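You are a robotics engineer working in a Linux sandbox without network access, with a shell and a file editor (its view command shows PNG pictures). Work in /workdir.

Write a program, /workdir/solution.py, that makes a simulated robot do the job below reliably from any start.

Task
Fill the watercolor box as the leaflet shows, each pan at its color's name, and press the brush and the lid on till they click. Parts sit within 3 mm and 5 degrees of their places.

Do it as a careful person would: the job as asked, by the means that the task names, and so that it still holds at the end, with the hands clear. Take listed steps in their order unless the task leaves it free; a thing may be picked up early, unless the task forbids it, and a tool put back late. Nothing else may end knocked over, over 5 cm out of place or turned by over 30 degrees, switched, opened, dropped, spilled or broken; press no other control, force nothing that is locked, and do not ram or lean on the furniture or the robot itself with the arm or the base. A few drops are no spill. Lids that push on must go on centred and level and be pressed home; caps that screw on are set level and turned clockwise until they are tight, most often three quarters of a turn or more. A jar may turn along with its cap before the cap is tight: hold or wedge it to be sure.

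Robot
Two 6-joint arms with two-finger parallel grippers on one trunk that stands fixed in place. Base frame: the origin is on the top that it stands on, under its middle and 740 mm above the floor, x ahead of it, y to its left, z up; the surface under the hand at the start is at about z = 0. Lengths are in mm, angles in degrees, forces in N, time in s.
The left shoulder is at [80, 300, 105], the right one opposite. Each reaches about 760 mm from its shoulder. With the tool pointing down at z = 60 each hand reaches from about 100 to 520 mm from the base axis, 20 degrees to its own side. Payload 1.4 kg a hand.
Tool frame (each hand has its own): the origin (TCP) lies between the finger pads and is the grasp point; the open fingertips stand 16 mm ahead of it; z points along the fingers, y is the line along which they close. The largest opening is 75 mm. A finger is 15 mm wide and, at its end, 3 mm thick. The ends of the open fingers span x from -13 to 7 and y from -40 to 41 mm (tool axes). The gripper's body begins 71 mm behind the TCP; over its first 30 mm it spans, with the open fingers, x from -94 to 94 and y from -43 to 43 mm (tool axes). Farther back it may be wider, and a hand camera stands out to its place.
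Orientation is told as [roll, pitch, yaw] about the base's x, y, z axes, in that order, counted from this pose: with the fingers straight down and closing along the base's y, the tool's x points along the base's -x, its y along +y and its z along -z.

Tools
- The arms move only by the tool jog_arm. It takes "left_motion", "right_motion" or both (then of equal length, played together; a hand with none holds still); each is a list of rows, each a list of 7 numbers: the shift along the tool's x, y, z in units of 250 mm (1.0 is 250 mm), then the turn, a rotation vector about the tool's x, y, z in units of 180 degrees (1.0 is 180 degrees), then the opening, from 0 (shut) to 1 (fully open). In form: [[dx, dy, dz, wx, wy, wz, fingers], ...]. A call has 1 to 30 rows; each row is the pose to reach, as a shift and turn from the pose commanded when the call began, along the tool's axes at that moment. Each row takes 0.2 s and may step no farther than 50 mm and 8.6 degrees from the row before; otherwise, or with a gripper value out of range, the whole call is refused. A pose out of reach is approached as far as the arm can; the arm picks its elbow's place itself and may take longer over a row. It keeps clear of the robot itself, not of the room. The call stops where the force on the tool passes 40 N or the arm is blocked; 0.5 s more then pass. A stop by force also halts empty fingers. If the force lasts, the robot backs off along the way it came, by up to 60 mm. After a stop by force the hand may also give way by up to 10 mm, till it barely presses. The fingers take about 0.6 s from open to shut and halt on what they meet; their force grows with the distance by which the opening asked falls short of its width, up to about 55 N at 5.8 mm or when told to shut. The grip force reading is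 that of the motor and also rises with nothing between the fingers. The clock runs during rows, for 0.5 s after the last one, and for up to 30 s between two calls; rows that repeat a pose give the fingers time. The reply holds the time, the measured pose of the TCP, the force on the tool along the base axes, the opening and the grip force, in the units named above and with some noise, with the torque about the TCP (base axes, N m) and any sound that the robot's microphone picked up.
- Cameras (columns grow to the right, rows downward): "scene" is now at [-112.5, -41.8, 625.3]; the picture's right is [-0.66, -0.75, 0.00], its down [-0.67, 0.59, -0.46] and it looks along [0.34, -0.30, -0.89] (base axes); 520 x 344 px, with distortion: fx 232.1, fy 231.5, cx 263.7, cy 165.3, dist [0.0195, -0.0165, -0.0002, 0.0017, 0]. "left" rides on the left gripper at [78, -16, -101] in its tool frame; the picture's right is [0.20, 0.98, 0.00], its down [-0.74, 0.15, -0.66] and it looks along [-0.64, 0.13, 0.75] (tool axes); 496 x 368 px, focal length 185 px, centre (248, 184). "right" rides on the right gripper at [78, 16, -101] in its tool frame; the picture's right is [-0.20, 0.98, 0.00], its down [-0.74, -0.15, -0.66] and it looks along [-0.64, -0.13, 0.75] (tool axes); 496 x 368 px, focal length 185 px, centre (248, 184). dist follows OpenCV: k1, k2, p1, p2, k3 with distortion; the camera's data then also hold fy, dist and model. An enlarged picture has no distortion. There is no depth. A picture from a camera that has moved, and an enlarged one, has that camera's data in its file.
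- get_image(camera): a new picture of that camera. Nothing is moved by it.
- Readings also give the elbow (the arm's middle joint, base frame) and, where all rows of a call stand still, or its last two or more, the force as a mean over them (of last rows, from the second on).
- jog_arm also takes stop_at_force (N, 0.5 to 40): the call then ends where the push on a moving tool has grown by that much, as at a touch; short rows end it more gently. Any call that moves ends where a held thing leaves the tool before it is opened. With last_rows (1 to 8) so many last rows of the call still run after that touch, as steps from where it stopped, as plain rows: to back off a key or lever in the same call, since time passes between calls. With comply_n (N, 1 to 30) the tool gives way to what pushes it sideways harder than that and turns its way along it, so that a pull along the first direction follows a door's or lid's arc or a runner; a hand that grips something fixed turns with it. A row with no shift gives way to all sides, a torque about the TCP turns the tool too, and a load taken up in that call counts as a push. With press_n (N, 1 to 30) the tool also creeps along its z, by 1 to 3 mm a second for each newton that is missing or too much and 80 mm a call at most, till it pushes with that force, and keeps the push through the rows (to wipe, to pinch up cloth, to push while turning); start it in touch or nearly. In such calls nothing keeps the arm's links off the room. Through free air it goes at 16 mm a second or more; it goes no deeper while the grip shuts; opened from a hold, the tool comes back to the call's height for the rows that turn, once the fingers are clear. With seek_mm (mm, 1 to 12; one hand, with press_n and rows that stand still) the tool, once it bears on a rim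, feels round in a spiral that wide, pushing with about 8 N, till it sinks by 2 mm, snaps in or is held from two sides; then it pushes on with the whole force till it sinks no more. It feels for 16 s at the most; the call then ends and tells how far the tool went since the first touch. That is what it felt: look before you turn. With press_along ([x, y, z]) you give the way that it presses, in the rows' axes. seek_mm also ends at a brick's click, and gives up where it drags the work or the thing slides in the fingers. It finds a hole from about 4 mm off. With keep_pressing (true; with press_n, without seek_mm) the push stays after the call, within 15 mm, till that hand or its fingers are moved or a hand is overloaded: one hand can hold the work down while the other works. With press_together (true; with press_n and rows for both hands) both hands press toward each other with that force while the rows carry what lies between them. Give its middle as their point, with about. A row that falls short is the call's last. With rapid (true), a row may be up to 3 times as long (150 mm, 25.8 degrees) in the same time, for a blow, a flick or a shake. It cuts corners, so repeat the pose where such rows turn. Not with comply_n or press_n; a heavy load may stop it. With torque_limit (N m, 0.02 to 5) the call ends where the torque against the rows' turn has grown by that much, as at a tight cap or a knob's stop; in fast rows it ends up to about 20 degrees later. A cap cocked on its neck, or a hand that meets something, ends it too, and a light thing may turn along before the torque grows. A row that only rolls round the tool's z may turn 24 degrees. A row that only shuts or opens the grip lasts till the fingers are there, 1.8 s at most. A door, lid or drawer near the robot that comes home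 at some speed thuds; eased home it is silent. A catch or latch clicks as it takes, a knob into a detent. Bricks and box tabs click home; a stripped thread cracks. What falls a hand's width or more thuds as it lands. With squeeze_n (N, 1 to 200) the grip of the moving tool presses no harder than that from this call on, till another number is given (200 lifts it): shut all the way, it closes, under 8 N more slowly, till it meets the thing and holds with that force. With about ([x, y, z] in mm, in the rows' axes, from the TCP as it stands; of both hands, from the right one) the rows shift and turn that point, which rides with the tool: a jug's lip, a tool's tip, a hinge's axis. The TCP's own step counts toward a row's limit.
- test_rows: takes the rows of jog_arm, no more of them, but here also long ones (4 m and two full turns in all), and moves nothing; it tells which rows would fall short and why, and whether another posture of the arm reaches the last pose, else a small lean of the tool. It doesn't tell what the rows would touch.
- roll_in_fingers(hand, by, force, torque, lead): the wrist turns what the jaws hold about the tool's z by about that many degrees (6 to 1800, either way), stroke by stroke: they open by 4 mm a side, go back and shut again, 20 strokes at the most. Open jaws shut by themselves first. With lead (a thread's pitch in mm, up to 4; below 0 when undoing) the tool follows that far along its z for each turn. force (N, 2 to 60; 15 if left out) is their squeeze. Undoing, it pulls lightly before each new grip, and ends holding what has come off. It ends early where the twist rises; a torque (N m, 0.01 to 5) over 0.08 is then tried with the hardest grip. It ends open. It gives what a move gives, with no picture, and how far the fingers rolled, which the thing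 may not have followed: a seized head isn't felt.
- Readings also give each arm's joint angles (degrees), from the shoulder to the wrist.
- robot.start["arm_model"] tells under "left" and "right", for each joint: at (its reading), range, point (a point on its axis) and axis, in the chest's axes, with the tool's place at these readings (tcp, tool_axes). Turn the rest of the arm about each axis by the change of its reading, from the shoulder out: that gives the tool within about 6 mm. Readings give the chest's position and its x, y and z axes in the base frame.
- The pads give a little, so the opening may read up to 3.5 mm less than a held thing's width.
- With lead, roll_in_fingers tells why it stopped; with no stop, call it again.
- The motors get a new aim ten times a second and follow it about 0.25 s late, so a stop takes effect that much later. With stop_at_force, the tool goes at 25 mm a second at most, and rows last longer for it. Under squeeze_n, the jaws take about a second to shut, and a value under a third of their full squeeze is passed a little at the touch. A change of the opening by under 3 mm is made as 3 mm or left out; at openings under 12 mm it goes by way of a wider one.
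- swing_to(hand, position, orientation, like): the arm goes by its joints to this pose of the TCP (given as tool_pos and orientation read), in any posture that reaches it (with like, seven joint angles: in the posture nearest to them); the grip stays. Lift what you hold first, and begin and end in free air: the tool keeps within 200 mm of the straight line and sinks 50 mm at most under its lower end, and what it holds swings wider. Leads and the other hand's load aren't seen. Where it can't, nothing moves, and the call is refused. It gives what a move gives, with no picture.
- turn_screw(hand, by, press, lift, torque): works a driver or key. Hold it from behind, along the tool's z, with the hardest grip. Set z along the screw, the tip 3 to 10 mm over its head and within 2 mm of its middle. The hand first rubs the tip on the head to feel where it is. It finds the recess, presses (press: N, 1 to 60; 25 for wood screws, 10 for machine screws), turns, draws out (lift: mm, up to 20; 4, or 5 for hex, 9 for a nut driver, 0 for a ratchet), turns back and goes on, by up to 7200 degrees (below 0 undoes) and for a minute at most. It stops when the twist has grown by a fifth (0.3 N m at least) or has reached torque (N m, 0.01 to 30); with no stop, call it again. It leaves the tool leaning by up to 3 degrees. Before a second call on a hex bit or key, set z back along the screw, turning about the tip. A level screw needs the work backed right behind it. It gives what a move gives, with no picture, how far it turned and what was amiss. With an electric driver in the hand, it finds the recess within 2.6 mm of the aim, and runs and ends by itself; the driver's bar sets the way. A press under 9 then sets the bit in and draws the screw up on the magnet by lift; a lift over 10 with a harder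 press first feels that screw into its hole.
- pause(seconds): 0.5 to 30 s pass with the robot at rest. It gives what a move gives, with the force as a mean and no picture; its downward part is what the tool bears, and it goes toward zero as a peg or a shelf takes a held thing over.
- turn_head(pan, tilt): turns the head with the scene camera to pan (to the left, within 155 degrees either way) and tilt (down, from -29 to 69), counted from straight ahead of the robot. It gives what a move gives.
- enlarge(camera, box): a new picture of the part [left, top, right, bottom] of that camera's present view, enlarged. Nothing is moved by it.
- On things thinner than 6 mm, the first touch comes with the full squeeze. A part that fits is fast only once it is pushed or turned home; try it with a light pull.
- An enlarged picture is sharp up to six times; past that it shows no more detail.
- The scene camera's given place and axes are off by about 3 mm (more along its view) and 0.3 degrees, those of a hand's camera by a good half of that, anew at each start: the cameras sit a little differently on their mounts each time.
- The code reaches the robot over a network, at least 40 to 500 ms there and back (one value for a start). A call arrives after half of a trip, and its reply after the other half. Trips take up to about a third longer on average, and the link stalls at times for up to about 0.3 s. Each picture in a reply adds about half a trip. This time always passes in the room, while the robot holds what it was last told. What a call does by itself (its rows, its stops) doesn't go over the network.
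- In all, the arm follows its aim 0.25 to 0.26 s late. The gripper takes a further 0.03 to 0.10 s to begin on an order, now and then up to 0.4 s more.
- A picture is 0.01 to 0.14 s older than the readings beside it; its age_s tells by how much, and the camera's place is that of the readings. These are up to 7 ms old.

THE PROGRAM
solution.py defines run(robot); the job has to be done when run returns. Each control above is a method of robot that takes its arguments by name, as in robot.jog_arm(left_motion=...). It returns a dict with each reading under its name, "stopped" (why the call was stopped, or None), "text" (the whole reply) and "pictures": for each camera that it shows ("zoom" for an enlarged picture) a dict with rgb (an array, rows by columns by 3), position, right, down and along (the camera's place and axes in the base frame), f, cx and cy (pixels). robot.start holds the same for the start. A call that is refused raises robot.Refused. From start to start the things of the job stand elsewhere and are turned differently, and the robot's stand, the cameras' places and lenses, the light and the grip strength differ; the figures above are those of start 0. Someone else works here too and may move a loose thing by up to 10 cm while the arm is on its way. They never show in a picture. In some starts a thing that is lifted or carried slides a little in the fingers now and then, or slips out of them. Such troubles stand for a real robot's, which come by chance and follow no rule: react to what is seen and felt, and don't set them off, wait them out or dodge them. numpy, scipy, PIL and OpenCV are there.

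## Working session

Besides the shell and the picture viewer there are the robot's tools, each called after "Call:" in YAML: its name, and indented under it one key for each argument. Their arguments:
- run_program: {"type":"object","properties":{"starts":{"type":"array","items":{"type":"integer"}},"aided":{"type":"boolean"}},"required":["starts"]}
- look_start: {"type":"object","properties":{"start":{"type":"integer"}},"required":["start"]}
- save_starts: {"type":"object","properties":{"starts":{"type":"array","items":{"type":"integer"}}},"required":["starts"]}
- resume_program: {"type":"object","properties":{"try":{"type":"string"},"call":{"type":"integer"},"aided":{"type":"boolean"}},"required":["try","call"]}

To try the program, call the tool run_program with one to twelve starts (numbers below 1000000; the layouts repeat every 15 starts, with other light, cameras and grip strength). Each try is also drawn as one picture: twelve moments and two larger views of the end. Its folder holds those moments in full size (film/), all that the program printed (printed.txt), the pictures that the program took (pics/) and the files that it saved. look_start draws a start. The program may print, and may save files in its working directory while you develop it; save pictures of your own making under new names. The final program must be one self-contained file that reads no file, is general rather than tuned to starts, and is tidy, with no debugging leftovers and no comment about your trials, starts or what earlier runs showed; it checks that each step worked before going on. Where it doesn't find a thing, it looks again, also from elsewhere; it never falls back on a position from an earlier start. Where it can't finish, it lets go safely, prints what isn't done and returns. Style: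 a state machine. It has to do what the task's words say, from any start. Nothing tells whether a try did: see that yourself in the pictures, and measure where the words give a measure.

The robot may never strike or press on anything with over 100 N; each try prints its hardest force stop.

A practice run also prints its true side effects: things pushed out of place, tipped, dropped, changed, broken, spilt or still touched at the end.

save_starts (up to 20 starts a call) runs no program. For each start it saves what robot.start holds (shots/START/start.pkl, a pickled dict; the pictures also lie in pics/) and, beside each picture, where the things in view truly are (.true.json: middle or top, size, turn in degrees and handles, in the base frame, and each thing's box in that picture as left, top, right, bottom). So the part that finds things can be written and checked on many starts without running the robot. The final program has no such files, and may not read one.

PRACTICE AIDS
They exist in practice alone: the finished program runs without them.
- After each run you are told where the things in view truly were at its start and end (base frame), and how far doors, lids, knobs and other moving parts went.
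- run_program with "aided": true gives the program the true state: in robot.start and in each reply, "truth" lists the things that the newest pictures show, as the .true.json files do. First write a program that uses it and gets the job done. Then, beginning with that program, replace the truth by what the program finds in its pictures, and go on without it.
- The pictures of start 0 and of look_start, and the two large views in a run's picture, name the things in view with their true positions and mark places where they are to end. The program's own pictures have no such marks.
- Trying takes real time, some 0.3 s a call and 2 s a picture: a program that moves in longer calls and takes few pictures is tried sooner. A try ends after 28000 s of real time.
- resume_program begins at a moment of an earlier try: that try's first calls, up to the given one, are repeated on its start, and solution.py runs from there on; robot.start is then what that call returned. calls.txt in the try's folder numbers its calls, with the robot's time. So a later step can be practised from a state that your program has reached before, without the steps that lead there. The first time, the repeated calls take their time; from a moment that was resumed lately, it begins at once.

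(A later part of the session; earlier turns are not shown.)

```bash
cd /workdir; cat src/p3_things.py src/p4_outlines.py
```

```text
# ---------------------------------------------------------------------------------------------
# The things of the job
# ---------------------------------------------------------------------------------------------

DECK, FLOOR = 13.8, 8.2  # heights of the tray's deck and of its pockets' floors
PAN_COLUMNS, PAN_ROW = np.arange(-102.0, 15.0, 29.0), 31.0
LABELS_MIDDLE = (-44.05, 0.0, DECK)  # between the two strips with the colours' names
BAR_ROWS = {1: 54.5, -1: -61.85}  # where the labels show each colour as a bar
POCKETS = {"pan": (25.2, 37.2), "vial": 21.1, "cup": 39.1, "dish": (45.2, 45.2)}
CLIP_COLUMNS = (-66.0, -6.0)
END_STOPS = (-114.5, 42.5)
BRUSH_AXIS, BRUSH_RADIUS = 17.0, 5.0  # the height of the brush's axis on its rest, and its radius
LID_TOP = 38.0
LEAFLET_WIDTH, LEAFLET_HEIGHT = 421.0, 303.0
LEAFLET_SHEET = turn(X, 60)  # on its stand: x along its foot, y up the sheet, z out of its face
WARM_ROW = ("yellow", "orange", "red", "pink", "purple")
COOL_ROW = ("blue", "teal", "green", "brown", "black")
ROUND = ("vial", "cup")
LATCHED = ("brush", "lid")


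def block(size, at=(0, 0, 0), rounding=0.0):
    """A box (pose, half size, radius of its upright edges) that stands on the point at."""
    return shift(at[0], at[1], at[2] + size[2] / 2), np.array(size) / 2, rounding


BLOCKS = {
    "pan": [block((24, 36, 14))],
    "vial": [block((20, 20, 30), rounding=10)],
    "cup": [block((38, 38, 28), rounding=19)],
    "dish": [block((44, 44, 18))],
    "brush": [block((150, 10, 10), (0, 0, -5))],
    "rest": [block((88, 26, 4))] + [block((10, 24, 17), (x, 0, 0)) for x in (-34, 34)],
    "lid": [block((261, 141, LID_TOP)), block((70, 14, 22), (0, 0, LID_TOP))],
    "tray": [block((262, 142, DECK))] + [block((8, 16, 28), (x, 0, 0)) for x in CLIP_COLUMNS]
    + [block((4, 14, 25), (x, 0, 0)) for x in END_STOPS],
    "leaflet": [(LEAFLET_SHEET @ shift(0, LEAFLET_HEIGHT / 2, -3),
                 np.array([LEAFLET_WIDTH / 2, LEAFLET_HEIGHT / 2, 3]), 0.0),
                block((420, 190, 3), (0, 95, 0)), block((240, 130, 90), (0, 122, 0)),
                block((240, 55, 180), (0, 135, 0))],
}
# What the robot keeps its hands out of: the feet of its arms and of its head's pole.
ROBOT_FEET = [block((78, 218, 55), (57, y, 0)) for y in (300, -300)] + [
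    block((74, 74, 100), (4, 0, 0), 37)]


@dataclass(eq=False)
class Thing:
    name: str
    kind: str
    pose: np.ndarray = None  # where it was last seen, if anywhere
    seat: np.ndarray = None  # its place in the tray's frame
    lost: bool = True  # it has to be searched for
    done: bool = False
    tries: int = 0  # troubles with it so far
    moves: int = 0  # how often it was set down elsewhere on the table
    missed: list = field(default_factory=list)  # where a close look did not show it
    barred: list = field(default_factory=list)  # the hands and tool poses that did not get it

    @property
    def middle(self):
        return carry(self.pose, sights(self.kind)).mean(0)


def sights(kind):
    """The points of a thing between which a close look has to be aimed."""
    if kind == "brush":
        return grid((-75, 75), (0,), (0,))
    return BLOCKS[kind][kind == "lid"][0][None, :3, 3]


def job_parts():
    """The parts in the order of the leaflet's steps."""
    parts = []
    for row, y in ((WARM_ROW, PAN_ROW), (COOL_ROW, -PAN_ROW)):
        # The pans beside the clips go in first, while the fingers have room at their long sides.
        parts += [Thing(row[i], "pan", seat=shift(PAN_COLUMNS[i], y, FLOOR))
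                  for i in (1, 3, 0, 2, 4)]
    return parts + [Thing("vial", "vial", seat=shift(53, 35, FLOOR)),
                    Thing("dish", "dish", seat=shift(96, -30, FLOOR)),
                    Thing("cup", "cup", seat=shift(99, 31, FLOOR)),
                    Thing("brush", "brush", seat=shift(-36, 0, 22)),
                    Thing("lid", "lid", seat=shift(0, 0, FLOOR))]


def twins(kind):
    """The turns after which a thing of this kind looks and serves the same."""
    if kind == "brush":
        return turn(X, np.arange(-60, 61, 15))
    step = 15 if kind in ROUND else {"dish": 90, "tray": 360}.get(kind, 180)
    return turn(Z, np.arange(0, 360, step))


def holds(kind):
    """The twins, and for a pan also slight tilts: taken askew, it comes to lie along the pads."""
    tilts = [shift(z=6) @ turn(axis, angle) @ shift(z=-7) for axis in (X, Y) for angle in (7, -7)]
    return np.vstack([twins(kind) @ tilt for tilt in [np.eye(4)] + tilts * (kind == "pan")])


def sits(kind, offset):
    """Whether a part at this offset from its seat is down in its pocket, with all its corners."""
    highest = offset[2, 3] + abs(offset[2, :2]) @ BLOCKS[kind][0][1][:2]
    return apart(offset, np.eye(4)) < 2.7 and highest < (3.6 if kind == "pan" else 3.0)


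LEANS = (0, 10, -10, 20, -20, 25, -25, 30, -30, 35, -35)


@dataclass
class Grip:
    tool: np.ndarray  # the tool's pose in the thing's frame
    width: float
    cost: float
    crosswise: bool  # the fingers close along the thing's x


def grips(kind):
    """The ways to hold a thing. The tool leans about its closing line only, to reach far."""
    # Where along its x, the tool's turn, the width there, the fingertips' height and their
    # shifts along the side.
    sides = {
        "pan": [(0, 0, 36, 7.3, (0, 5.5, -5.5)), (0, 90, 24, 7.3, (0, 6, -6))],
        "vial": [(0, 0, 20, 8, (0,)), (0, 0, 20, 12, (0,))],
        "cup": [(0, 0, 38, 12, (0,)), (0, 0, 38, 17, (0,))],
        "dish": [(0, 0, 44, 8, (0, 8)), (0, 0, 44, 10.5, (8, -8))],
        "brush": [(0, yaw, 10, z, (0, 10, -10)) for yaw in (0, 180) for z in (-2.7, -1.5)],
        "lid": [(0, 0, 14, LID_TOP + 6, (0, 12))],
        "tray": [(x, yaw, 4 if yaw % 180 else 14, 17, (0,))
                 for x in END_STOPS for yaw in range(0, 360, 90)],
    }[kind]
    found = []
    for x, yaw, width, height, offsets in sides:
        for offset, lean in itertools.product(offsets, LEANS):
            tip = shift(-offset, 0, height + 5.5 * np.sin(np.radians(abs(lean))))
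            tool = flat(x, 0, yaw) @ tip @ turn(Y, -lean) @ DOWN @ shift(z=-FINGER_REACH)
            cost = (lean / 15) ** 2 + abs(offset) / 4 + abs(x) / 60 + height - sides[0][3]
            cost += 6 * (kind == "tray" and width > 4)  # held by its edges, an end stop can twist
            found.append(Grip(tool, width, cost, yaw == 90))
    return found


def gaps(middles, radii, blocks, far=50.0):
    """The least distance from each ball to any of the blocks, counted up to far."""
    shape, middles = middles.shape[:-1], middles.reshape(-1, 3)
    radii = np.broadcast_to(radii, shape).ravel()
    least = np.full(len(middles), far)
    for pose, half, rounding in blocks:
        near = np.flatnonzero(middles[:, 2] - radii < pose[2, 3] + abs(pose[2, :3]) @ half + far)
        over = abs((middles[near] - pose[:3, 3]) @ pose[:3, :3]) - half
        beside, above = over[:, :2] + rounding, over[:, 2]
        beside = (np.hypot(*np.maximum(beside, 0).T) - rounding
                  + np.minimum(np.maximum(*beside.T), 0))
        gap = (np.hypot(np.maximum(beside, 0), np.maximum(above, 0))
               + np.minimum(np.maximum(beside, above), 0))
        least[near] = np.minimum(least[near], gap - radii[near])
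    return least.reshape(shape)


def blocks_of(kind, pose):
    return [(pose @ local, half, rounding) for local, half, rounding in BLOCKS[kind]]


def opaque(kind, pose):
    """The blocks of a thing that hide what is behind them, but not a pan's own rim."""
    if kind == "pan":
        return [(pose @ shift(z=5.5), np.array([11, 17, 5.5]), 0)]
    return blocks_of(kind, pose)[kind == "lid":]


# ---------------------------------------------------------------------------------------------
# Outlines: points on the edges of a thing, and how to fit them to a picture
# ---------------------------------------------------------------------------------------------

# The columns of an outline. Seen along ALONG, the brighter side of an edge is its left one. An
# edge shows from where FACING points and BEHIND does not; either may be nil. With a RADIUS, the
# point lies on the axis of a round part whose contour runs that far to its left.
POINT, ALONG, FACING, BEHIND, RADIUS = slice(0, 3), slice(3, 6), slice(6, 9), slice(9, 12), 12


def line(start, end, step, facing=(0, 0, 0), behind=(0, 0, 0), radius=(0, 0)):
    start, end = np.array(start, float), np.array(end, float)
    length = np.linalg.norm(end - start)
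    count = max(1, round(length / step))
    shares = (np.arange(count)[:, None] + 0.5) / count
    return np.hstack([start + (end - start) * shares,
                      np.tile(np.r_[(end - start) / length, facing, behind], (count, 1)),
                      radius[0] + (radius[1] - radius[0]) * shares])


def loop(size, at, step, bright="inside", shows="all"):
    """A level rectangle, or a circle if size is a number; shows: "all", "near" or "far"."""
    if np.ndim(size):
        corners = np.array([(1, 1), (-1, 1), (-1, -1), (1, -1)]) * size / 2
    else:
        angles = np.linspace(0, 2 * np.pi, round(np.pi * size / step), endpoint=False)
        corners = np.c_[np.cos(angles), np.sin(angles)] * size / 2 / np.cos(angles[1] / 2)
    corners = np.c_[corners, np.zeros(len(corners))] + at
    sides = []
    for start, end in zip(corners, np.roll(corners, -1, 0)):
        outward = np.cross(end - start, (0, 0, 1)) / np.linalg.norm(end - start)
        ends = (start, end) if bright == "inside" else (end, start)
        sides.append(line(*ends, step, outward * {"all": 0, "near": 1, "far": -1}[shows]))
    return np.vstack(sides)


def contour(start, end, radius, step, bright="inside"):
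    """The two sides of a round part, with its radii at both ends."""
    radius = np.array(radius) * (-1 if bright == "inside" else 1)
    return np.vstack([line(start, end, step, radius=radius),
                      line(end, start, step, radius=radius[::-1])])


def silhouette(corners, step):
    """The edges that part a dark convex body from what is behind it."""
    hull, edges = ConvexHull(corners), []
    for face, plane, neighbours in zip(hull.simplices, hull.equations, hull.neighbors):
        for i, neighbour in enumerate(neighbours):
            inside, start, end = hull.points[np.roll(face, -i)]
            normal, beyond = plane[:3], hull.equations[neighbour, :3]
            if np.cross(end - start, inside - start) @ normal > 0:
                start, end = end, start
            if normal @ beyond < 0.99:
                edges.append(line(start, end, step, normal, beyond))
    return np.vstack(edges)


def moved(outline, pose):
    outline = outline.copy()
    outline[:, :RADIUS] = (outline[:, :RADIUS].reshape(-1, 4, 3) @ pose[:3, :3].T).reshape(-1, 12)
    outline[:, POINT] += pose[:3, 3]
    return outline


def tray_outline(parts=()):
    """The tray with its labels and pockets, and with the pans that are in it."""
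    edges = [loop((262, 142), (0, 0, 7.3), 4.5, "outside", "far"),
             loop((262, 142), (0, 0, 2.3), 4.5, "outside", "near")]
    for side in (1, -1):
        edges.append(loop((145.3, 12.35), (LABELS_MIDDLE[0], side * 58.18, DECK), 3.6))
        edges += [loop((22.8, 2.53), (x, BAR_ROWS[side], DECK), 4.6, "outside")
                  for x in PAN_COLUMNS]
    for part in parts or job_parts():
        at = part.seat[:2, 3]
        if part.kind in POCKETS and not part.done:
            edges += [loop(POCKETS[part.kind], (*at, DECK), 4.5, "outside"),
                      loop(POCKETS[part.kind], (*at, FLOOR), 6, shows="far")]
        elif part.kind == "pan":
            edges += [loop((24.3, 36.3), (*at, FLOOR + 14), 7, shows="far"),
                      loop((20.8, 32.8), (*at, FLOOR + 14), 7, "outside")]
    return np.vstack(edges)


def finger_outline(width):
    """The fingertips in the tool's frame, as the hand's camera sees them."""
    edges = []
    for side in (1, -1):
        corners = np.array([(-19.1, 0, -0.7), (-5, 0, 15.3), (5.7, 0, 15.3), (5.7, 2.6, 15.3),
                            (6, 5.5, -1.7)])[::side]
        corners[:, 1] = side * (corners[:, 1] + width / 2)
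        edges += [line(start, end, 1.3) for start, end in zip(corners, corners[1:])]
    return np.vstack(edges)


def pan_outline(step):
    return np.vstack([loop((24.15, 36.15), (0, 0, 14), step, shows="far"),
                      loop((21, 33), (0, 0, 14.2), step, "outside"),
                      loop((24.15, 36.15), (0, 0, 12.85), step, shows="near"),
                      loop((24, 36), (0, 0, 6.2), step, "outside", "near")])


def brush_outline():
    """The red handle and the brown bristles, which point along x."""
    edges = [contour((0, 0, start), (0, 0, end), radii, 3.5) for start, end, *radii in (
        (-74, -66, 3.25, 4.15), (-66, -56, 4.15, 4.6), (-56, 36, 4.6, 4.55), (58, 65, 3.8, 3.6))]
    edges += [contour((0, 0, 66), (0, 0, 73), (3.25, 1.7), 1.2),
              loop(9.4, (0, 0, 36.4), 0.6, "outside", "near"),
              loop(7.8, (0, 0, 57.1), 0.6, shows="near")]
    angles = np.radians(np.arange(0, 360, 8))
    butt = silhouette([(radius * np.cos(angle), radius * np.sin(angle), z)
                       for z, radius in ((-75, 3.2), (-66, 4.2)) for angle in angles], 9)
    butt[:, ALONG] *= -1
    return moved(np.vstack(edges + [butt[butt[:, 2] < -74.9]]), turn(Y, 90))


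def handle_outline(step):
    profile = ((35.9, LID_TOP - 0.8), (34.3, 56.5), (32.2, 60))
    return silhouette([(end * x, side * 6.8, z) for x, z in profile
                       for end in (1, -1) for side in (1, -1)], step)


OUTLINES = {
    "tray": tray_outline(),
    "pan": pan_outline(1.5),
    "vial": np.vstack([loop(17, (0, 0, 30), 1.3, "outside"),
                       loop(17, (0, 0, 22), 1.3, "outside", "near"),
                       loop(20, (0, 0, 1.5), 1.5, shows="near"),
                       contour((0, 0, 2), (0, 0, 19), (10, 10), 1.5),
                       contour((0, 0, 23), (0, 0, 29), (8.5, 8.5), 1.5, "outside")]),
    "cup": np.vstack([loop(38, (0, 0, 28), 2), loop(32.9, (0, 0, 28), 2),
                      loop(38, (0, 0, 1.2), 2, shows="near"),
                      contour((0, 0, 3), (0, 0, 26), (19, 19), 2)]),
    "dish": np.vstack([loop((44, 44), (0, 0, 18), 2), loop(35.9, (0, 0, 18), 2.5),
                       loop((44, 44), (0, 0, 2.1), 2, shows="near")]),
    "brush": brush_outline(),
    "lid": handle_outline(2),
    "leaflet": moved(loop((LEAFLET_WIDTH, LEAFLET_HEIGHT), (0, LEAFLET_HEIGHT / 2, 0), 6),
                     LEAFLET_SHEET),
}
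LAYERS = {"tray": "white", "pan": "white", "vial": "amber", "cup": "colour", "dish": "colour",
          "brush": "red", "lid": "white"}


def edge_points(outline, eye):
    """Where an outline's points lie as seen from the eye, and which of them face it."""
    rays = outline[:, POINT] - eye[..., None, :]
    rays = rays / np.linalg.norm(rays, axis=-1, keepdims=True)
    points = outline[:, POINT] + np.zeros_like(rays)
    if outline[:, RADIUS].any():
        left = np.cross(outline[:, ALONG], rays)
        left /= np.linalg.norm(left, axis=-1, keepdims=True) + 1e-9
        points = points + left * outline[:, RADIUS, None]
    facing, behind = (-(rays * outline[:, side]).sum(-1) for side in (FACING, BEHIND))
    shown = np.where(outline[:, BEHIND].any(1), (facing > 0) & (behind <= 0), facing > 0.12)
    return points, shown | ~outline[:, FACING].any(1)


def hidden(eye, points, balls, blocks):
    """Which points lie behind one of the balls (middles, radii) or blocks."""
    rays = points - eye
    covered = np.zeros(len(points), bool)
    if balls is not None:
        middles, radii = balls[0] - eye, balls[1]
        lengths = np.linalg.norm(rays, axis=1, keepdims=True)
        depths = rays / lengths @ middles.T
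        covered = (((middles ** 2).sum(1) - depths ** 2 < radii ** 2)
                   & (depths > 0) & (depths < lengths + radii)).any(1)
    for pose, half, _ in blocks:
        start, steps = carry(inverse(pose), eye), rays @ pose[:3, :3] + 1e-9
        walls = np.stack([(-half - 1 - start) / steps, (half + 1 - start) / steps])
        enter, leave = walls.min(0).max(1), walls.max(0).min(1)
        covered |= (enter < leave) & (enter < 1) & (leave > 0)
    return covered


def edge_offsets(view, layer, pixels, across, reach):
    """How far across (in pixels) the nearest rise of the layer lies, and how strong it is."""
    blur = max(0.7, round(reach / 3) / 2)
    spacing = max(0.5, blur / 1.5)
    steps = np.arange(-np.ceil(reach / spacing) - 2, np.ceil(reach / spacing) + 3) * spacing
    along = np.c_[-across[:, 1], across[:, 0]]
    lines = pixels[:, None] + across[:, None] * steps[:, None]
    profile = sum(sample(view.layer(layer, blur), lines + along[:, None] * aside)
                  for aside in (-1.2, 0, 1.2)) / 3
    rises = rise(layer, profile[:, 2:] - profile[:, :-2])
    before, here, after = rises[:, :-2], rises[:, 1:-1], rises[:, 2:]
    peaks = np.where((here > before) & (here >= after) & (here > 0.1), here, 0)
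    best = np.arange(len(pixels)), (peaks * np.exp(-(steps[2:-2] / reach) ** 2)).argmax(1)
    bend = np.minimum(before[best] - 2 * here[best] + after[best], -1e-6)
    offsets = steps[2:-2][best[1]] + spacing * (before[best] - after[best]) / bend / 2
    return np.where(peaks[best] > 0, offsets, 0), np.minimum(peaks[best], 1)


@dataclass
class Fit:
    pose: np.ndarray
    share: float  # of the edges in sight, how many were found in their place
    sight: float  # of the edges that face the camera, how many were in sight
    spread: np.ndarray  # the pose's standard deviations

    @property
    def merit(self):
        return self.share * self.sight


def best_of(fits):
    return max(fits, key=lambda fit: fit.share)


def fit_outline(view, outline, guess, spread, reach, cover=(None, ()), layer="white"):
    """The pose near the guess at which the outline lies on the picture's edges.

    spread is the doubt in the guess, in the thing's own axes; reach is how far off, in mm, its
    edges may show; cover holds the balls and blocks that may stand in the way.
    """
    # Besides the pose, it is unknown how much thicker than it is a blurred red thing shows.
    pose, prior = guess, np.diag(np.r_[spread, 0.25 if layer == "red" else 0.01] ** -2)
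    eye = view.camera[:3, 3]
    for i, span in enumerate(np.geomspace(max(reach, 0.7), 0.7, 3 + int(reach ** 0.6))):
        points, shown = edge_points(outline, carry(inverse(pose), eye))
        if i % 3 == 0:
            free = ~hidden(eye, carry(pose, points), *cover)
        local = inverse(view.camera) @ pose
        seen = carry(local, points)
        use = shown & free & view.holds(view.pixels(seen), 3) & (seen[:, 2] > 30)
        if not use.any():
            return Fit(guess, 0.0, 0.0, np.array(spread, float))
        seen, pixels = seen[use], view.pixels(seen[use])
        along = view.pixels(seen + outline[use, ALONG] @ local[:3, :3].T * 0.1) - pixels
        across = np.c_[along[:, 1], -along[:, 0]] / np.hypot(*along.T)[:, None]
        scales = view.focal / seen[:, 2]
        window = max(span * np.median(scales), 1.5)
        # Amber tells the glass from its label, but shows the cap less well than all colours do.
        fine = "colour" if layer == "amber" and span < 1.2 else layer
        offsets, strengths = edge_offsets(view, fine, pixels, across, window)
        offsets, windows = offsets / scales, window / scales
        slopes = np.c_[across, -(across * seen[:, :2]).sum(1) / seen[:, 2]] @ local[:3, :3]
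        slopes = np.c_[slopes, np.radians(np.cross(points[use], slopes)), np.ones(len(slopes))]
        motion, so_far = np.zeros(7), np.r_[motion_of(inverse(guess) @ pose), 0]
        for tightness in (1, 0.6, 0.4, 0.3, 0.3):
            misses = (offsets - slopes @ motion) / (tightness * windows)
            weights = strengths / (1 + misses ** 2) ** 2 / (0.4 * windows) ** 2
            knowledge = slopes.T @ (slopes * weights[:, None]) + prior
            motion = np.linalg.solve(knowledge, slopes.T @ (weights * offsets) - prior @ so_far)
        pose = pose @ nudge(motion[:6])
    found = (abs(offsets - slopes @ motion) < np.maximum(0.7 / scales, 0.35)) & (strengths > 0.15)
    spread = np.sqrt(np.diag(inverse(knowledge)))[:6]
    return Fit(pose, found.mean(), len(found) / shown.sum(), spread)


def outline_contrast(view, outline, poses, blur, layer="white"):
    """For each of these poses of a thing, how well its edges show in the picture."""
    contrasts, image = [], view.layer(layer, blur)
    for part in np.array_split(poses, 1 + len(poses) * len(outline) // 100000):
        local = inverse(view.camera) @ part
        eyes = -(local[:, None, :3, 3] @ local[:, :3, :3])[:, 0]
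        points, shown = edge_points(outline, eyes)
        pixels = view.pixels(carry(local, points))
        along = view.pixels(carry(local, points + outline[:, ALONG])) - pixels
        across = along[..., ::-1] * (1, -1) / (np.linalg.norm(along, axis=-1)[..., None] + 1e-9)
        rises = rise(layer, sample(image, pixels + 1.2 * blur * across)
                     - sample(image, pixels - 1.2 * blur * across))
        rises = np.tanh(rises) * shown * view.holds(pixels)
        contrasts.append(rises.sum(1) / shown.sum(1))
    return np.concatenate(contrasts)
```

```bash
cd /workdir; cat src/p4b_finding.py src/p1_geometry.py src/p2_pictures.py
```

```text
# ---------------------------------------------------------------------------------------------
# Finding things on the table
# ---------------------------------------------------------------------------------------------

def features(view, table):
    """Maps from 0 to 1 of what a picture shows; table is the colour of the bare top."""
    white, shades = view.layer("white", 0.6), view.layer("colour", 0.6) / np.sqrt(table + 5)
    least, most = shades.min(2), shades.max(2)
    square = np.ones((5, 5), np.uint8)
    edges = cv2.morphologyEx(white, cv2.MORPH_GRADIENT, square[2:, 2:])
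    maps = {
        "line": cv2.morphologyEx(white, cv2.MORPH_TOPHAT, square),
        "edge": edges / 0.8,
        "light": (least - 1.03) / 0.12,
        "dark": (0.93 - most) / 0.12,
        "red": (shades[..., 0] - shades[..., 1] - 0.04) / 0.12,
        "vivid": (most - least - 0.15) / 0.1,
        "bare": np.min([(0.1 - most + least) / 0.04, (0.25 - abs(least - 0.97)) / 0.08,
                        (0.8 - edges) / 0.4], 0),
    }
    return {name: np.clip(image, 0, 1, out=image) for name, image in maps.items()}


def ring(size, step):
    return loop(size, (0, 0, 0), step)[:, :2]


def patch(size, at, step):
    return grid(*[np.arange(step - s, s, 2 * step) / 2 for s in size]) + at


@dataclass
class Pattern:
    """How a kind of thing looks from above."""
    kind: str
    step: float
    yaws: range
    count: int  # how many of the likeliest places to look into
    share: float  # of its edges, how many have to show there
    marks: list  # features, each with the height and the points at which it shows


PATTERNS = [
    Pattern("tray", 5, range(0, 360, 5), 3, 0.6, [
        ("dark", DECK, patch((250, 20), (0, 0), 5)),
        ("dark", DECK, np.vstack([patch((90, 10), (80, y), 5) for y in (58, -58)])),
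        ("not dark", DECK, patch((140, 10), (-44, 58), 5)),
        ("not dark", DECK, patch((140, 10), (-44, -58), 5)), ("bare", 7, ring((295, 175), 5))]),
    Pattern("pan", 1.5, range(0, 180, 10), 16, 0.48, [
        ("line", 14, side) for side in np.split(ring((22.5, 34.5), 1.15), [20, 50, 70])] + [
        ("not line", 14, patch((12, 24), (0, 0), 1.5))]),
    Pattern("pan", 2.5, range(0, 180, 12), 12, 0.45, [
        ("vivid", 14, patch((17.5, 30), (0, 0), 2.5)), ("not vivid", 14, ring((30, 42), 2.5))]),
    Pattern("vial", 2, range(1), 6, 0.55, [
        ("dark", 30, ring(11, 2)), ("red", 18, ring(18, 2)), ("bare", 15, ring(56, 2))]),
    Pattern("dish", 2, range(0, 90, 10), 4, 0.7, [
        ("light", 18, side) for side in np.split(ring((40, 40), 2), 4)] + [
        ("bare", 9, ring((70, 70), 3))]),
    Pattern("brush", 2.5, range(0, 180, 4), 4, 0.55, [
        ("red", BRUSH_AXIS, patch((50, 5), (x, 0), 2.5)) for x in (-27, 27)] + [
        ("not red", BRUSH_AXIS, patch((100, 5), (0, y), 2.5)) for y in (12, -12)]),
    Pattern("cup", 1.5, range(1), 14, 0.4, [
        ("edge", 28, arc) for arc in np.array_split(ring(35, 1.5), 4)] + [
        ("bare", 14, ring(76, 3))]),
    Pattern("lid", 3, range(0, 180, 6), 5, 0.65, [
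        ("dark", 50, patch((30, 9), (x, 0), 3)) for x in (-17, 17)] + [
        ("bare", 50, side) for side in np.split(ring((104, 60), 4), [26, 41, 67])]),
]


def likely_poses(view, maps, free, pattern, area):
    """The level poses in an area (two corners) at which the picture looks most like a pattern."""
    plans = []
    xs, ys = (np.arange(low, high, pattern.step) for low, high in np.transpose(area))
    for name, z, _ in pattern.marks:
        pixels = view.show(np.stack(np.meshgrid(xs, ys, z, indexing="ij"), -1)[:, :, 0])
        values, negated = sample(maps[name.split()[-1]], pixels), name.startswith("not")
        unseen = np.float32(0.6 if negated or name == "bare" else 0.1)
        plans.append(np.where(sample(free, pixels) * view.holds(pixels),
                              1 - values if negated else values, unseen))
    best, yaws = np.zeros((2, len(xs), len(ys)), np.float32)
    for yaw in pattern.yaws:
        scores = 1.0
        for plan, (_, _, points) in zip(plans, pattern.marks):
            cells = np.round(points @ turn(Z, yaw)[:2, :2].T / pattern.step).astype(int)
            half = abs(cells).max(0)
            kernel = np.zeros(2 * half + 1, np.float32)
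            np.add.at(kernel, tuple((cells + half).T), 1 / len(cells))
            scores = scores * cv2.filter2D(plan, -1, kernel)
        yaws[scores > best] = yaw
        best = np.maximum(best, scores)
    poses, near = [], int(22 / pattern.step)
    while len(poses) < pattern.count and best.max() > 0.1:
        i, j = np.unravel_index(best.argmax(), best.shape)
        poses.append(flat(xs[i], ys[j], yaws[i, j]))
        best[max(i - near, 0):i + near, max(j - near, 0):j + near] = 0
    if pattern.kind == "brush":  # only its red part was looked for, which lies off its middle
        return [pose @ flat(x, 0, yaw, BRUSH_AXIS) for pose in poses
                for x, yaw in ((19, 0), (-19, 180))]
    return poses


def settle(view, kind, pose, reach, twist, spread, cover, outline=None):
    """Fit a thing that lies within reach (mm) and twist (degrees) of the pose."""
    outline, layer = OUTLINES[kind] if outline is None else outline, LAYERS[kind]
    scale = view.focal / np.linalg.norm((view.camera - pose)[:3, 3])
    step = max(reach / 9, 1.0, 1.3 / scale)
    turns = int(np.radians(twist) * abs(outline[:, :2]).max() / step / 1.5 + 0.7)
    shifts = np.linspace(-reach, reach, 2 * int(reach / step) + 1)
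    yaws = np.linspace(-twist, twist, 2 * turns + 1) * (turns > 0)
    poses = pose @ flat(*grid(shifts, shifts, yaws).T)
    contrasts = outline_contrast(view, outline[::1 + len(outline) // 120], poses,
                                 float(np.clip(round(step * scale / 1.5), 1, 4)), layer)
    fits = []
    for _ in range(1 + int(reach / 10)):
        best = poses[contrasts.argmax()]
        contrasts[np.hypot(*(poses - best)[:, :2, 3].T) < 2.5 * step] = -1
        fits.append(fit_outline(view, outline, best, spread, 1.5 * step, cover, layer))
    fit = best_of(fits)
    if kind == "brush":  # the wrong way round, it has no brown bristles beyond a bare ferrule
        points = carry(fit.pose, grid((47, 63), (0,), (3,)))
        ferrule, bristles = sample(view.layer("red"), view.show(points))
        fit.share *= 1.0 if bristles > ferrule + 0.5 else 0.7
    return fit


def hunt(view, outline, guess, spread, cover):
    """Fit the tray where it may lie some centimetres and degrees off the guess."""
    chance, best = np.random.default_rng(0), Fit(guess, 0.0, 0.0, None)
    for scale, blur in ((1, 4), (1, 3), (0.5, 3), (0.3, 2)):
        poses = best.pose @ nudge(chance.normal(size=(750, 6)) * scale * spread)
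        contrasts = outline_contrast(view, outline[::1 + len(outline) // 120], poses, blur)
        fits = [fit_outline(view, outline, pose, 1.5 * spread, 8, cover)
                for pose in poses[np.argsort(-contrasts)[:3]]]
        best = best_of([best] + [fit for fit in fits if all(
            abs(motion_of(inverse(guess) @ fit.pose) / spread)[2:5] < 4)])
        if best.share > 0.7:
            break
    return best


def rummage(view, kind, guess, cover, taken):
    """Fit a part that lies in any way near a guess, but not at the points that are taken."""
    outline, layer, chance = OUTLINES[kind], LAYERS[kind], np.random.default_rng(0)
    scale, middle = view.focal / np.linalg.norm((view.camera - guess)[:3, 3]), BLOCKS[kind][0][0]
    poses = (guess @ middle)[None]
    for count, spread, blur in ((40000, (20, 20, 8, 40, 40, 60), 1.2),
                                (200, (4, 4, 4, 14, 14, 10), 1), (100, (2, 2, 4, 8, 8, 6), 0.6)):
        motions = chance.normal(size=(count, 6)) * spread * chance.uniform(0.1, 1, (count, 1))
        poses = (poses[:, None] @ nudge(motions)).reshape(-1, 4, 4)
        poses = poses[cdist(poses[:, :3, 3], taken).min(1) > 15]
        contrasts = outline_contrast(view, outline[::1 + len(outline) // 60],
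                                     poses @ inverse(middle), blur * scale, layer)
        poses = poses[np.argsort(-contrasts)[:60]]
    return max((fit_outline(view, outline, pose @ inverse(middle), (3, 3, 3, 8, 8, 8), 2, cover,
                            layer) for pose in poses[:30:3]), key=lambda fit: fit.merit)


# The red, green and blue light that each paint gives back, counted in that of the bare top.
PAINTS = {
    "yellow": (3.41, 2.47, 0.09), "orange": (3.25, 0.87, 0.11), "red": (2.53, 0.07, 0.10),
    "pink": (3.15, 0.38, 1.14), "purple": (0.72, 0.20, 1.53), "blue": (0.11, 0.44, 2.13),
    "teal": (0.07, 1.52, 1.50), "green": (0.16, 1.41, 0.26), "brown": (0.73, 0.32, 0.17),
    "black": (0.11, 0.10, 0.11),
}


def paint_of(view, pose, table):
    """The name of the paint in the pan at this pose, or None if it is like none of them."""
    pixels = view.show(carry(pose, grid(np.linspace(-7, 7, 5), np.linspace(-12, 12, 7), (14,))))
    gains, glares = grid(np.linspace(0.75, 1.27, 5), (0, 0.04, 0.1, 0.17, 0.25, 0.35)).T[..., None]
    lights = np.array(list(PAINTS.values()))[:, None] * gains + glares
    misses = np.minimum(table * lights ** (1 / 2.2), 254) - np.median(sample(view.rgb, pixels), 0)
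    misses = np.linalg.norm(misses, axis=-1).min(1) / table.mean()
    return list(PAINTS)[misses.argmin()] if misses.min() < 0.25 else None


def find_leaflet(view, free, cover):
    """The fit of the leaflet's sheet: bright paper with darker things around it."""
    paper = features(view, ground_colour(view, (300, 0), 240, free))["light"]
    face, inner, outer = (
        carry(LEAFLET_SHEET @ shift(0, LEAFLET_HEIGHT / 2), np.pad(points, ((0, 0), (0, 1))))
        for points in (patch((400, 280), (0, 0), 45), ring((385, 265), 30), ring((455, 335), 30)))

    def score(poses):
        total = 0
        for points, weight, level in ((face, 1, 0.5), (inner, 1.5, 0.5), (outer, -1, 0.25)):
            pixels = view.show(carry(poses, points))
            seen = sample(free, pixels) * view.holds(pixels)
            total = total + weight * (seen * (sample(paper, pixels) - level)).mean(1)
        return total

    def fit(pose):
        return fit_outline(view, OUTLINES["leaflet"], pose, (20, 20, 3, 2, 2, 5), 22, cover)

    def worth(found):
        return found.share * found.merit + score(found.pose[None])[0] / 3

    poses = flat(*grid(np.arange(200, 901, 25), np.arange(-700, 701, 25), np.arange(0, 360, 8)).T)
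    poses = poses[(poses[:, :3, 1] * poses[:, :3, 3]).sum(1) > -60]  # those that face the robot
    scores = np.concatenate([score(part) for part in np.array_split(poses, 30)])
    best = max(map(fit, poses[np.argsort(-scores)[:30]]), key=worth)
    for motion in np.random.default_rng(0).normal(size=(60, 6)) * (15, 15, 8, 4, 3, 3):
        if best.share < 0.9:  # it may stand askew
            best = max(best, fit(best.pose @ nudge(motion)), key=worth)
    return best
"""Fill the watercolor box as its leaflet shows, and close it.

The head camera finds the things. The hand cameras then measure each part and the tray from
close by; these looks also calibrate the arms, whose readings are some degrees off. A state
machine takes one part after the other through find, plan, pick, place and check.

Lengths are in mm and angles in degrees. A pose is a 4 x 4 matrix. The frame of a thing has its
origin under its middle, on the surface that it stands on, and z upward.
"""
import functools
import itertools
import re
from dataclasses import dataclass, field

import cv2
import numpy as np
from scipy.optimize import least_squares
from scipy.sparse.csgraph import dijkstra
from scipy.spatial import ConvexHull, KDTree
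from scipy.spatial.distance import cdist
from scipy.spatial.transform import Rotation

# ---------------------------------------------------------------------------------------------
# Poses
# ---------------------------------------------------------------------------------------------

X, Y, Z = 0, 1, 2
DOWN = np.diag([-1.0, 1.0, -1.0, 1.0])  # the tool with its fingers straight down


def shift(x=0.0, y=0.0, z=0.0):
    pose = np.eye(4)
    pose[:3, 3] = x, y, z
    return pose


def turn(axis, degrees):
    """The turn about a coordinate axis; an array of angles gives an array of poses."""
    angle = np.radians(degrees)
    pose = np.zeros(np.shape(angle) + (4, 4))
    i, j = (axis + 1) % 3, (axis + 2) % 3
    pose[..., axis, axis] = pose[..., 3, 3] = 1
    pose[..., i, i] = pose[..., j, j] = np.cos(angle)
    pose[..., j, i] = np.sin(angle)
    pose[..., i, j] = -np.sin(angle)
    return pose


def flat(x, y, yaw, z=0.0):
    """The pose of a thing that stands level; arrays give an array of poses."""
    x, y, yaw, z = np.broadcast_arrays(x, y, yaw, z)
    pose = turn(Z, yaw)
    pose[..., :3, 3] = np.stack([x, y, z], -1)
    return pose


def nudge(motion):
    """The pose for a shift and a rotation vector; rows of these give an array of poses."""
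    motion = np.array(motion, float)
    pose = np.tile(np.eye(4), motion.shape[:-1] + (1, 1))
    pose[..., :3, :3] = Rotation.from_rotvec(motion[..., 3:], degrees=True).as_matrix()
    pose[..., :3, 3] = motion[..., :3]
    return pose


def motion_of(pose):
    return np.r_[pose[:3, 3], Rotation.from_matrix(pose[:3, :3]).as_rotvec(degrees=True)]


def inverse(pose):
    return np.linalg.inv(pose)


def carry(pose, points):
    """The points, given in the frame of the pose, in the frame around it."""
    return np.asarray(points, float) @ np.swapaxes(pose[..., :3, :3], -1, -2) + (
        pose[..., None, :3, 3] if pose.ndim > 2 else pose[:3, 3])


def yaw_of(pose):
    return float(np.degrees(np.arctan2(pose[1, 0], pose[0, 0])))


def tilt_of(pose):
    return float(np.degrees(np.arccos(np.clip(pose[2, 2], -1, 1))))


def levelled(pose, z=0.0):
    return flat(pose[0, 3], pose[1, 3], yaw_of(pose), z)


def apart(a, b):
    """The level distance between two poses."""
    return float(np.hypot(*(a[:2, 3] - b[:2, 3])))


def grid(*axes):
    return np.array(list(itertools.product(*axes)), float)


# ---------------------------------------------------------------------------------------------
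# The robot's build
# ---------------------------------------------------------------------------------------------

SIDE = {"left": 1, "right": -1}
JOINT_AXES = (Z, Y, Y, Y, X, Z)
LINKS = ((20, 0, 0), (0, 0, 264), (-60, 0, 245), (0, 0, 74), (0, 0, 0), (44, 0, 166.5))
JOINT_LOW = np.array([-148.0, -88.0, 25.0, -88.0, -88.0, -118.0])
JOINT_HIGH = np.array([148.0, 118.0, 175.0, 88.0, 88.0, 118.0])
OPENING = 75.0
FINGER_REACH = 16.0  # how far the fingertips stand ahead of the TCP

# Balls (x, y, z, radius) that cover each link, in the frame of the joint before it.
LINK_BALLS = (
    [(0, 0, -60, 50), (20, 0, 0, 52)],
    [(0, 0, z, 40) for z in (50, 95, 140, 185, 225)] + [(0, 0, 264, 50)],
    [(-45, 0, 8, 48)] + [(-60, 0, z, 38) for z in (60, 100, 140, 180, 215)],
    [(0, 0, 0, 44), (0, 0, 38, 42), (-48, 0, 74, 42), (18, 0, 74, 34)],
    [(0, 0, 25, 33), (0, 0, 58, 33)],
)
POLE_BALLS = np.array([(0, 0, 10, 52)] + [(-0.3 * z, 0, z, 30) for z in range(50, 500, 30)])


def arm_base(hand):
    return shift(60, 300 * SIDE[hand], 105)


def joint_frames(hand, joints):
    """The frames of the six joints and of the tool; also for an array of postures."""
    joints = np.asarray(joints, float)
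    frames, pose = [], arm_base(hand)
    for i, (axis, link) in enumerate(zip(JOINT_AXES, LINKS)):
        frames.append(pose @ turn(axis, joints[..., i]))
        pose = frames[-1] @ shift(*link)
    return frames + [pose]


def tool_pose(hand, joints):
    return joint_frames(hand, joints)[-1]


def joints_for(hand, pose):
    """The elbow-up posture for a tool pose (or an array of them); stretched if it is too far."""
    wrist = pose[..., :3, 3] - 44 * pose[..., :3, 0] - 166.5 * pose[..., :3, 2]
    wrist = wrist - arm_base(hand)[:3, 3]
    swing = np.arctan2(wrist[..., 1], wrist[..., 0])
    axes = turn(Z, -np.degrees(swing)) @ pose
    pitch = np.arctan2(axes[..., 0, 2], axes[..., 2, 2]) % (2 * np.pi)
    out = np.hypot(wrist[..., 0], wrist[..., 1]) - 20 - 74 * np.sin(pitch)
    up = wrist[..., 2] - 74 * np.cos(pitch)
    upper, fore = 264.0, np.hypot(60, 245)
    cosine = np.clip((out ** 2 + up ** 2 - upper ** 2 - fore ** 2) / (2 * upper * fore), -1, 1)
    bend = np.arccos(cosine)
    shoulder = np.arctan2(out, up) - np.arctan2(fore * np.sin(bend), upper + fore * cosine)
    elbow = bend + np.arctan2(60, 245)
    return np.degrees(np.stack([
        swing, shoulder, elbow, pitch - shoulder - elbow,
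        -np.arcsin(np.clip(axes[..., 1, 2], -1, 1)),
        np.arctan2(axes[..., 1, 0], axes[..., 1, 1])], -1))


def joint_room(joints):
    """How far the posture keeps from the nearest joint limit; below zero if out of reach."""
    room = np.minimum(joints - JOINT_LOW, JOINT_HIGH - joints).min(-1)
    return np.nan_to_num(room, nan=-100.0)


@functools.lru_cache(maxsize=64)
def hand_balls(hand, width):
    """Balls that cover the gripper, its fingers and its camera, in the tool's frame."""
    balls = [(x, y, -74, 19) for x in (-76, -43, -10) for y in (-26, 0, 26)]
    balls += [(92, -17 * SIDE[hand], -110, 20), (60, -14 * SIDE[hand], -112, 10),
              (25, -8 * SIDE[hand], -115, 10)]
    # At each height over the fingertip: its thickness, and how far back it spans.
    for height, thick, back in ((0, 3, -5.5), (3, 3.5, -8), (6, 4, -10), (10, 4.6, -13),
                                (14, 5.2, -16), (19, 6, -20), (25, 7, -25), (33, 9.5, -32),
                                (43, 13, -41), (55, 17, -56), (70, 24, -92)):
        radius = thick / 2
        count = 1 + int(np.ceil((12 - back - thick) / (thick + 2)))
        front = 5.5 + min(height, 6) * 0.2 + height * 0.04
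        for x in np.linspace(back + radius, front - radius, count):
            for side in (1, -1):
                balls.append((x, side * (width / 2 + radius),
                              FINGER_REACH - max(height, radius), radius))
    return np.array(balls, float)


def body_balls(frames, tool_balls):
    """The middles and radii of all balls of an arm, from the frames of its joints and tool."""
    groups = [np.array(balls, float) for balls in LINK_BALLS] + [tool_balls]
    middles = [carry(frame, balls[:, :3])
               for frame, balls in zip(frames[:5] + frames[6:], groups)]
    return np.concatenate(middles, -2), np.concatenate([balls[:, 3] for balls in groups])


# ---------------------------------------------------------------------------------------------
# Pictures
# ---------------------------------------------------------------------------------------------

class View:
    """A picture without distortion, with its lens and the pose that was read for its camera."""

    def __init__(self, rgb, lens, camera):
        self.rgb = rgb
        self.focal, self.middle = lens[0], np.array(lens[1:], float)
        self.camera = camera
        self.size = np.array(rgb.shape[1::-1])
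        self.layers = {}

    @classmethod
    def of(cls, picture):
        axes = np.array([picture["right"], picture["down"], picture["along"]], float).T
        camera = shift(*picture["position"])
        camera[:3, :3] = Rotation.from_matrix(axes).as_matrix()
        rgb, lens = np.ascontiguousarray(picture["rgb"]), [picture[k] for k in ("f", "cx", "cy")]
        if picture.get("dist") is not None:
            ideal = np.array([[lens[0], 0, lens[1] - 0.5], [0, lens[0], lens[2] - 0.5], [0, 0, 1]])
            real = ideal.copy()
            real[1, 1] = picture.get("fy", lens[0])
            rgb = cv2.undistort(rgb, real, np.array(picture["dist"], float), None, ideal)
        return cls(rgb, lens, camera)

    @classmethod
    def joined(cls, views):
        """One picture from overlapping enlargements of the same view."""
        focal = views[0].focal
        low = np.min([-v.middle * focal / v.focal for v in views], 0)
        high = np.max([(v.size - v.middle) * focal / v.focal for v in views], 0)
        size = tuple(int(n) for n in high - low)
        total, weights = np.zeros(size[::-1] + (3,), np.float32), np.zeros(size[::-1], np.float32)
        for view in views:
            scale = focal / view.focal
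            offset = (0.5 - view.middle) * scale - low - 0.5
            warp = np.array([[scale, 0, offset[0]], [0, scale, offset[1]]])
            ramps = [np.minimum(np.arange(n), np.arange(n)[::-1]) + 0.01 for n in view.size]
            weight = cv2.warpAffine(np.outer(ramps[1], ramps[0]).astype(np.float32), warp, size)
            total += weight[..., None] * cv2.warpAffine(
                view.rgb, warp, size, flags=cv2.INTER_CUBIC, borderMode=cv2.BORDER_REPLICATE)
            weights += weight
        rgb = total / np.maximum(weights, 1e-9)[..., None]
        return cls(np.clip(rgb + 0.5, 0, 255).astype(np.uint8), (focal, *-low), views[0].camera)

    def pixels(self, points):
        """Where points, given in the camera's frame, show."""
        return self.middle + self.focal * points[..., :2] / np.maximum(points[..., 2:], 1.0)

    def show(self, points):
        """Where points, given in the base frame, show."""
        return self.pixels(carry(inverse(self.camera), points))

    def holds(self, pixels, border=0.0):
        return ((pixels >= border) & (pixels <= self.size - border)).all(-1)

    def on_level(self, pixels, z):
        """The points at height z that show at these pixels."""
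        rays = (np.asarray(pixels, float) - self.middle) / self.focal
        rays = np.concatenate([rays, np.ones(rays.shape[:-1] + (1,))], -1) @ self.camera[:3, :3].T
        eye = self.camera[:3, 3]
        return eye + rays * (z - eye[2]) / np.minimum(rays[..., 2:], -1e-3)

    def layer(self, kind, blur=0.8):
        """The picture with even noise: all of its "colour", or one channel that a thing needs."""
        if (kind, blur) not in self.layers:
            roots = np.sqrt(self.rgb.astype(np.float32) + 5)
            red, green, blue = cv2.split(roots)
            white = np.minimum(np.minimum(red, green), blue)
            image = {"colour": roots, "red": red - green, "white": white,
                     "amber": white + 5 * np.maximum(red - green, 0)}[kind]
            self.layers[kind, blur] = cv2.GaussianBlur(image, (0, 0), blur)
        return self.layers[kind, blur]


def rise(layer, difference):
    """How much an edge stands out; in colour it may rise or fall."""
    return np.sqrt((difference ** 2).mean(-1)) if layer == "colour" else difference


def sample(image, pixels):
    """The image's values at an array of pixels of any shape."""
    where = (np.clip(pixels, -1e4, 1e4).reshape(-1, 2) - 0.5).astype(np.float32)
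    count = len(where)
    where = np.pad(where, ((0, -count % 512 or 512), (0, 0))).reshape(-1, 512, 2)
    values = cv2.remap(image, where, None, cv2.INTER_LINEAR, borderMode=cv2.BORDER_REPLICATE)
    return values.reshape((-1,) + image.shape[2:])[:count].reshape(
        pixels.shape[:-1] + image.shape[2:])


def past_robot(view, arms, margin=12.0):
    """A mask of where the robot itself does not show in a picture."""
    mask = np.ones(view.rgb.shape[:2], np.uint8)
    groups = [arm.balls() for arm in arms] + [(POLE_BALLS[:, :3], POLE_BALLS[:, 3])]
    rays = np.random.default_rng(0).normal(size=(60, 3))
    rays /= np.linalg.norm(rays, axis=1, keepdims=True)
    for middles, radii in groups:
        for middle, radius in zip(carry(inverse(view.camera), middles), radii):
            skin = middle + rays * (radius + margin)
            skin = skin[skin[:, 2] > 30]
            if len(skin) > 2:
                cv2.fillConvexPoly(mask, cv2.convexHull(view.pixels(skin).astype(np.int32)), 0)
    return mask


def ground_colour(view, middle, radius, free=None):
    """The colour of the bare top around a point, though dark things may cover much of it."""
    steps = np.linspace(-radius, radius, 25)
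    pixels = view.show(grid(middle[0] + steps, middle[1] + steps, (0,)))
    pixels = pixels[view.holds(pixels) & (free is None or sample(free, pixels) > 0)]
    colours = sample(view.rgb, np.vstack([pixels, view.size / 2])).astype(np.float32)
    colours = colours[np.argsort(colours.sum(1))]
    return np.median(colours[len(colours) * 9 // 20:len(colours) * 3 // 4 + 1], 0)
```

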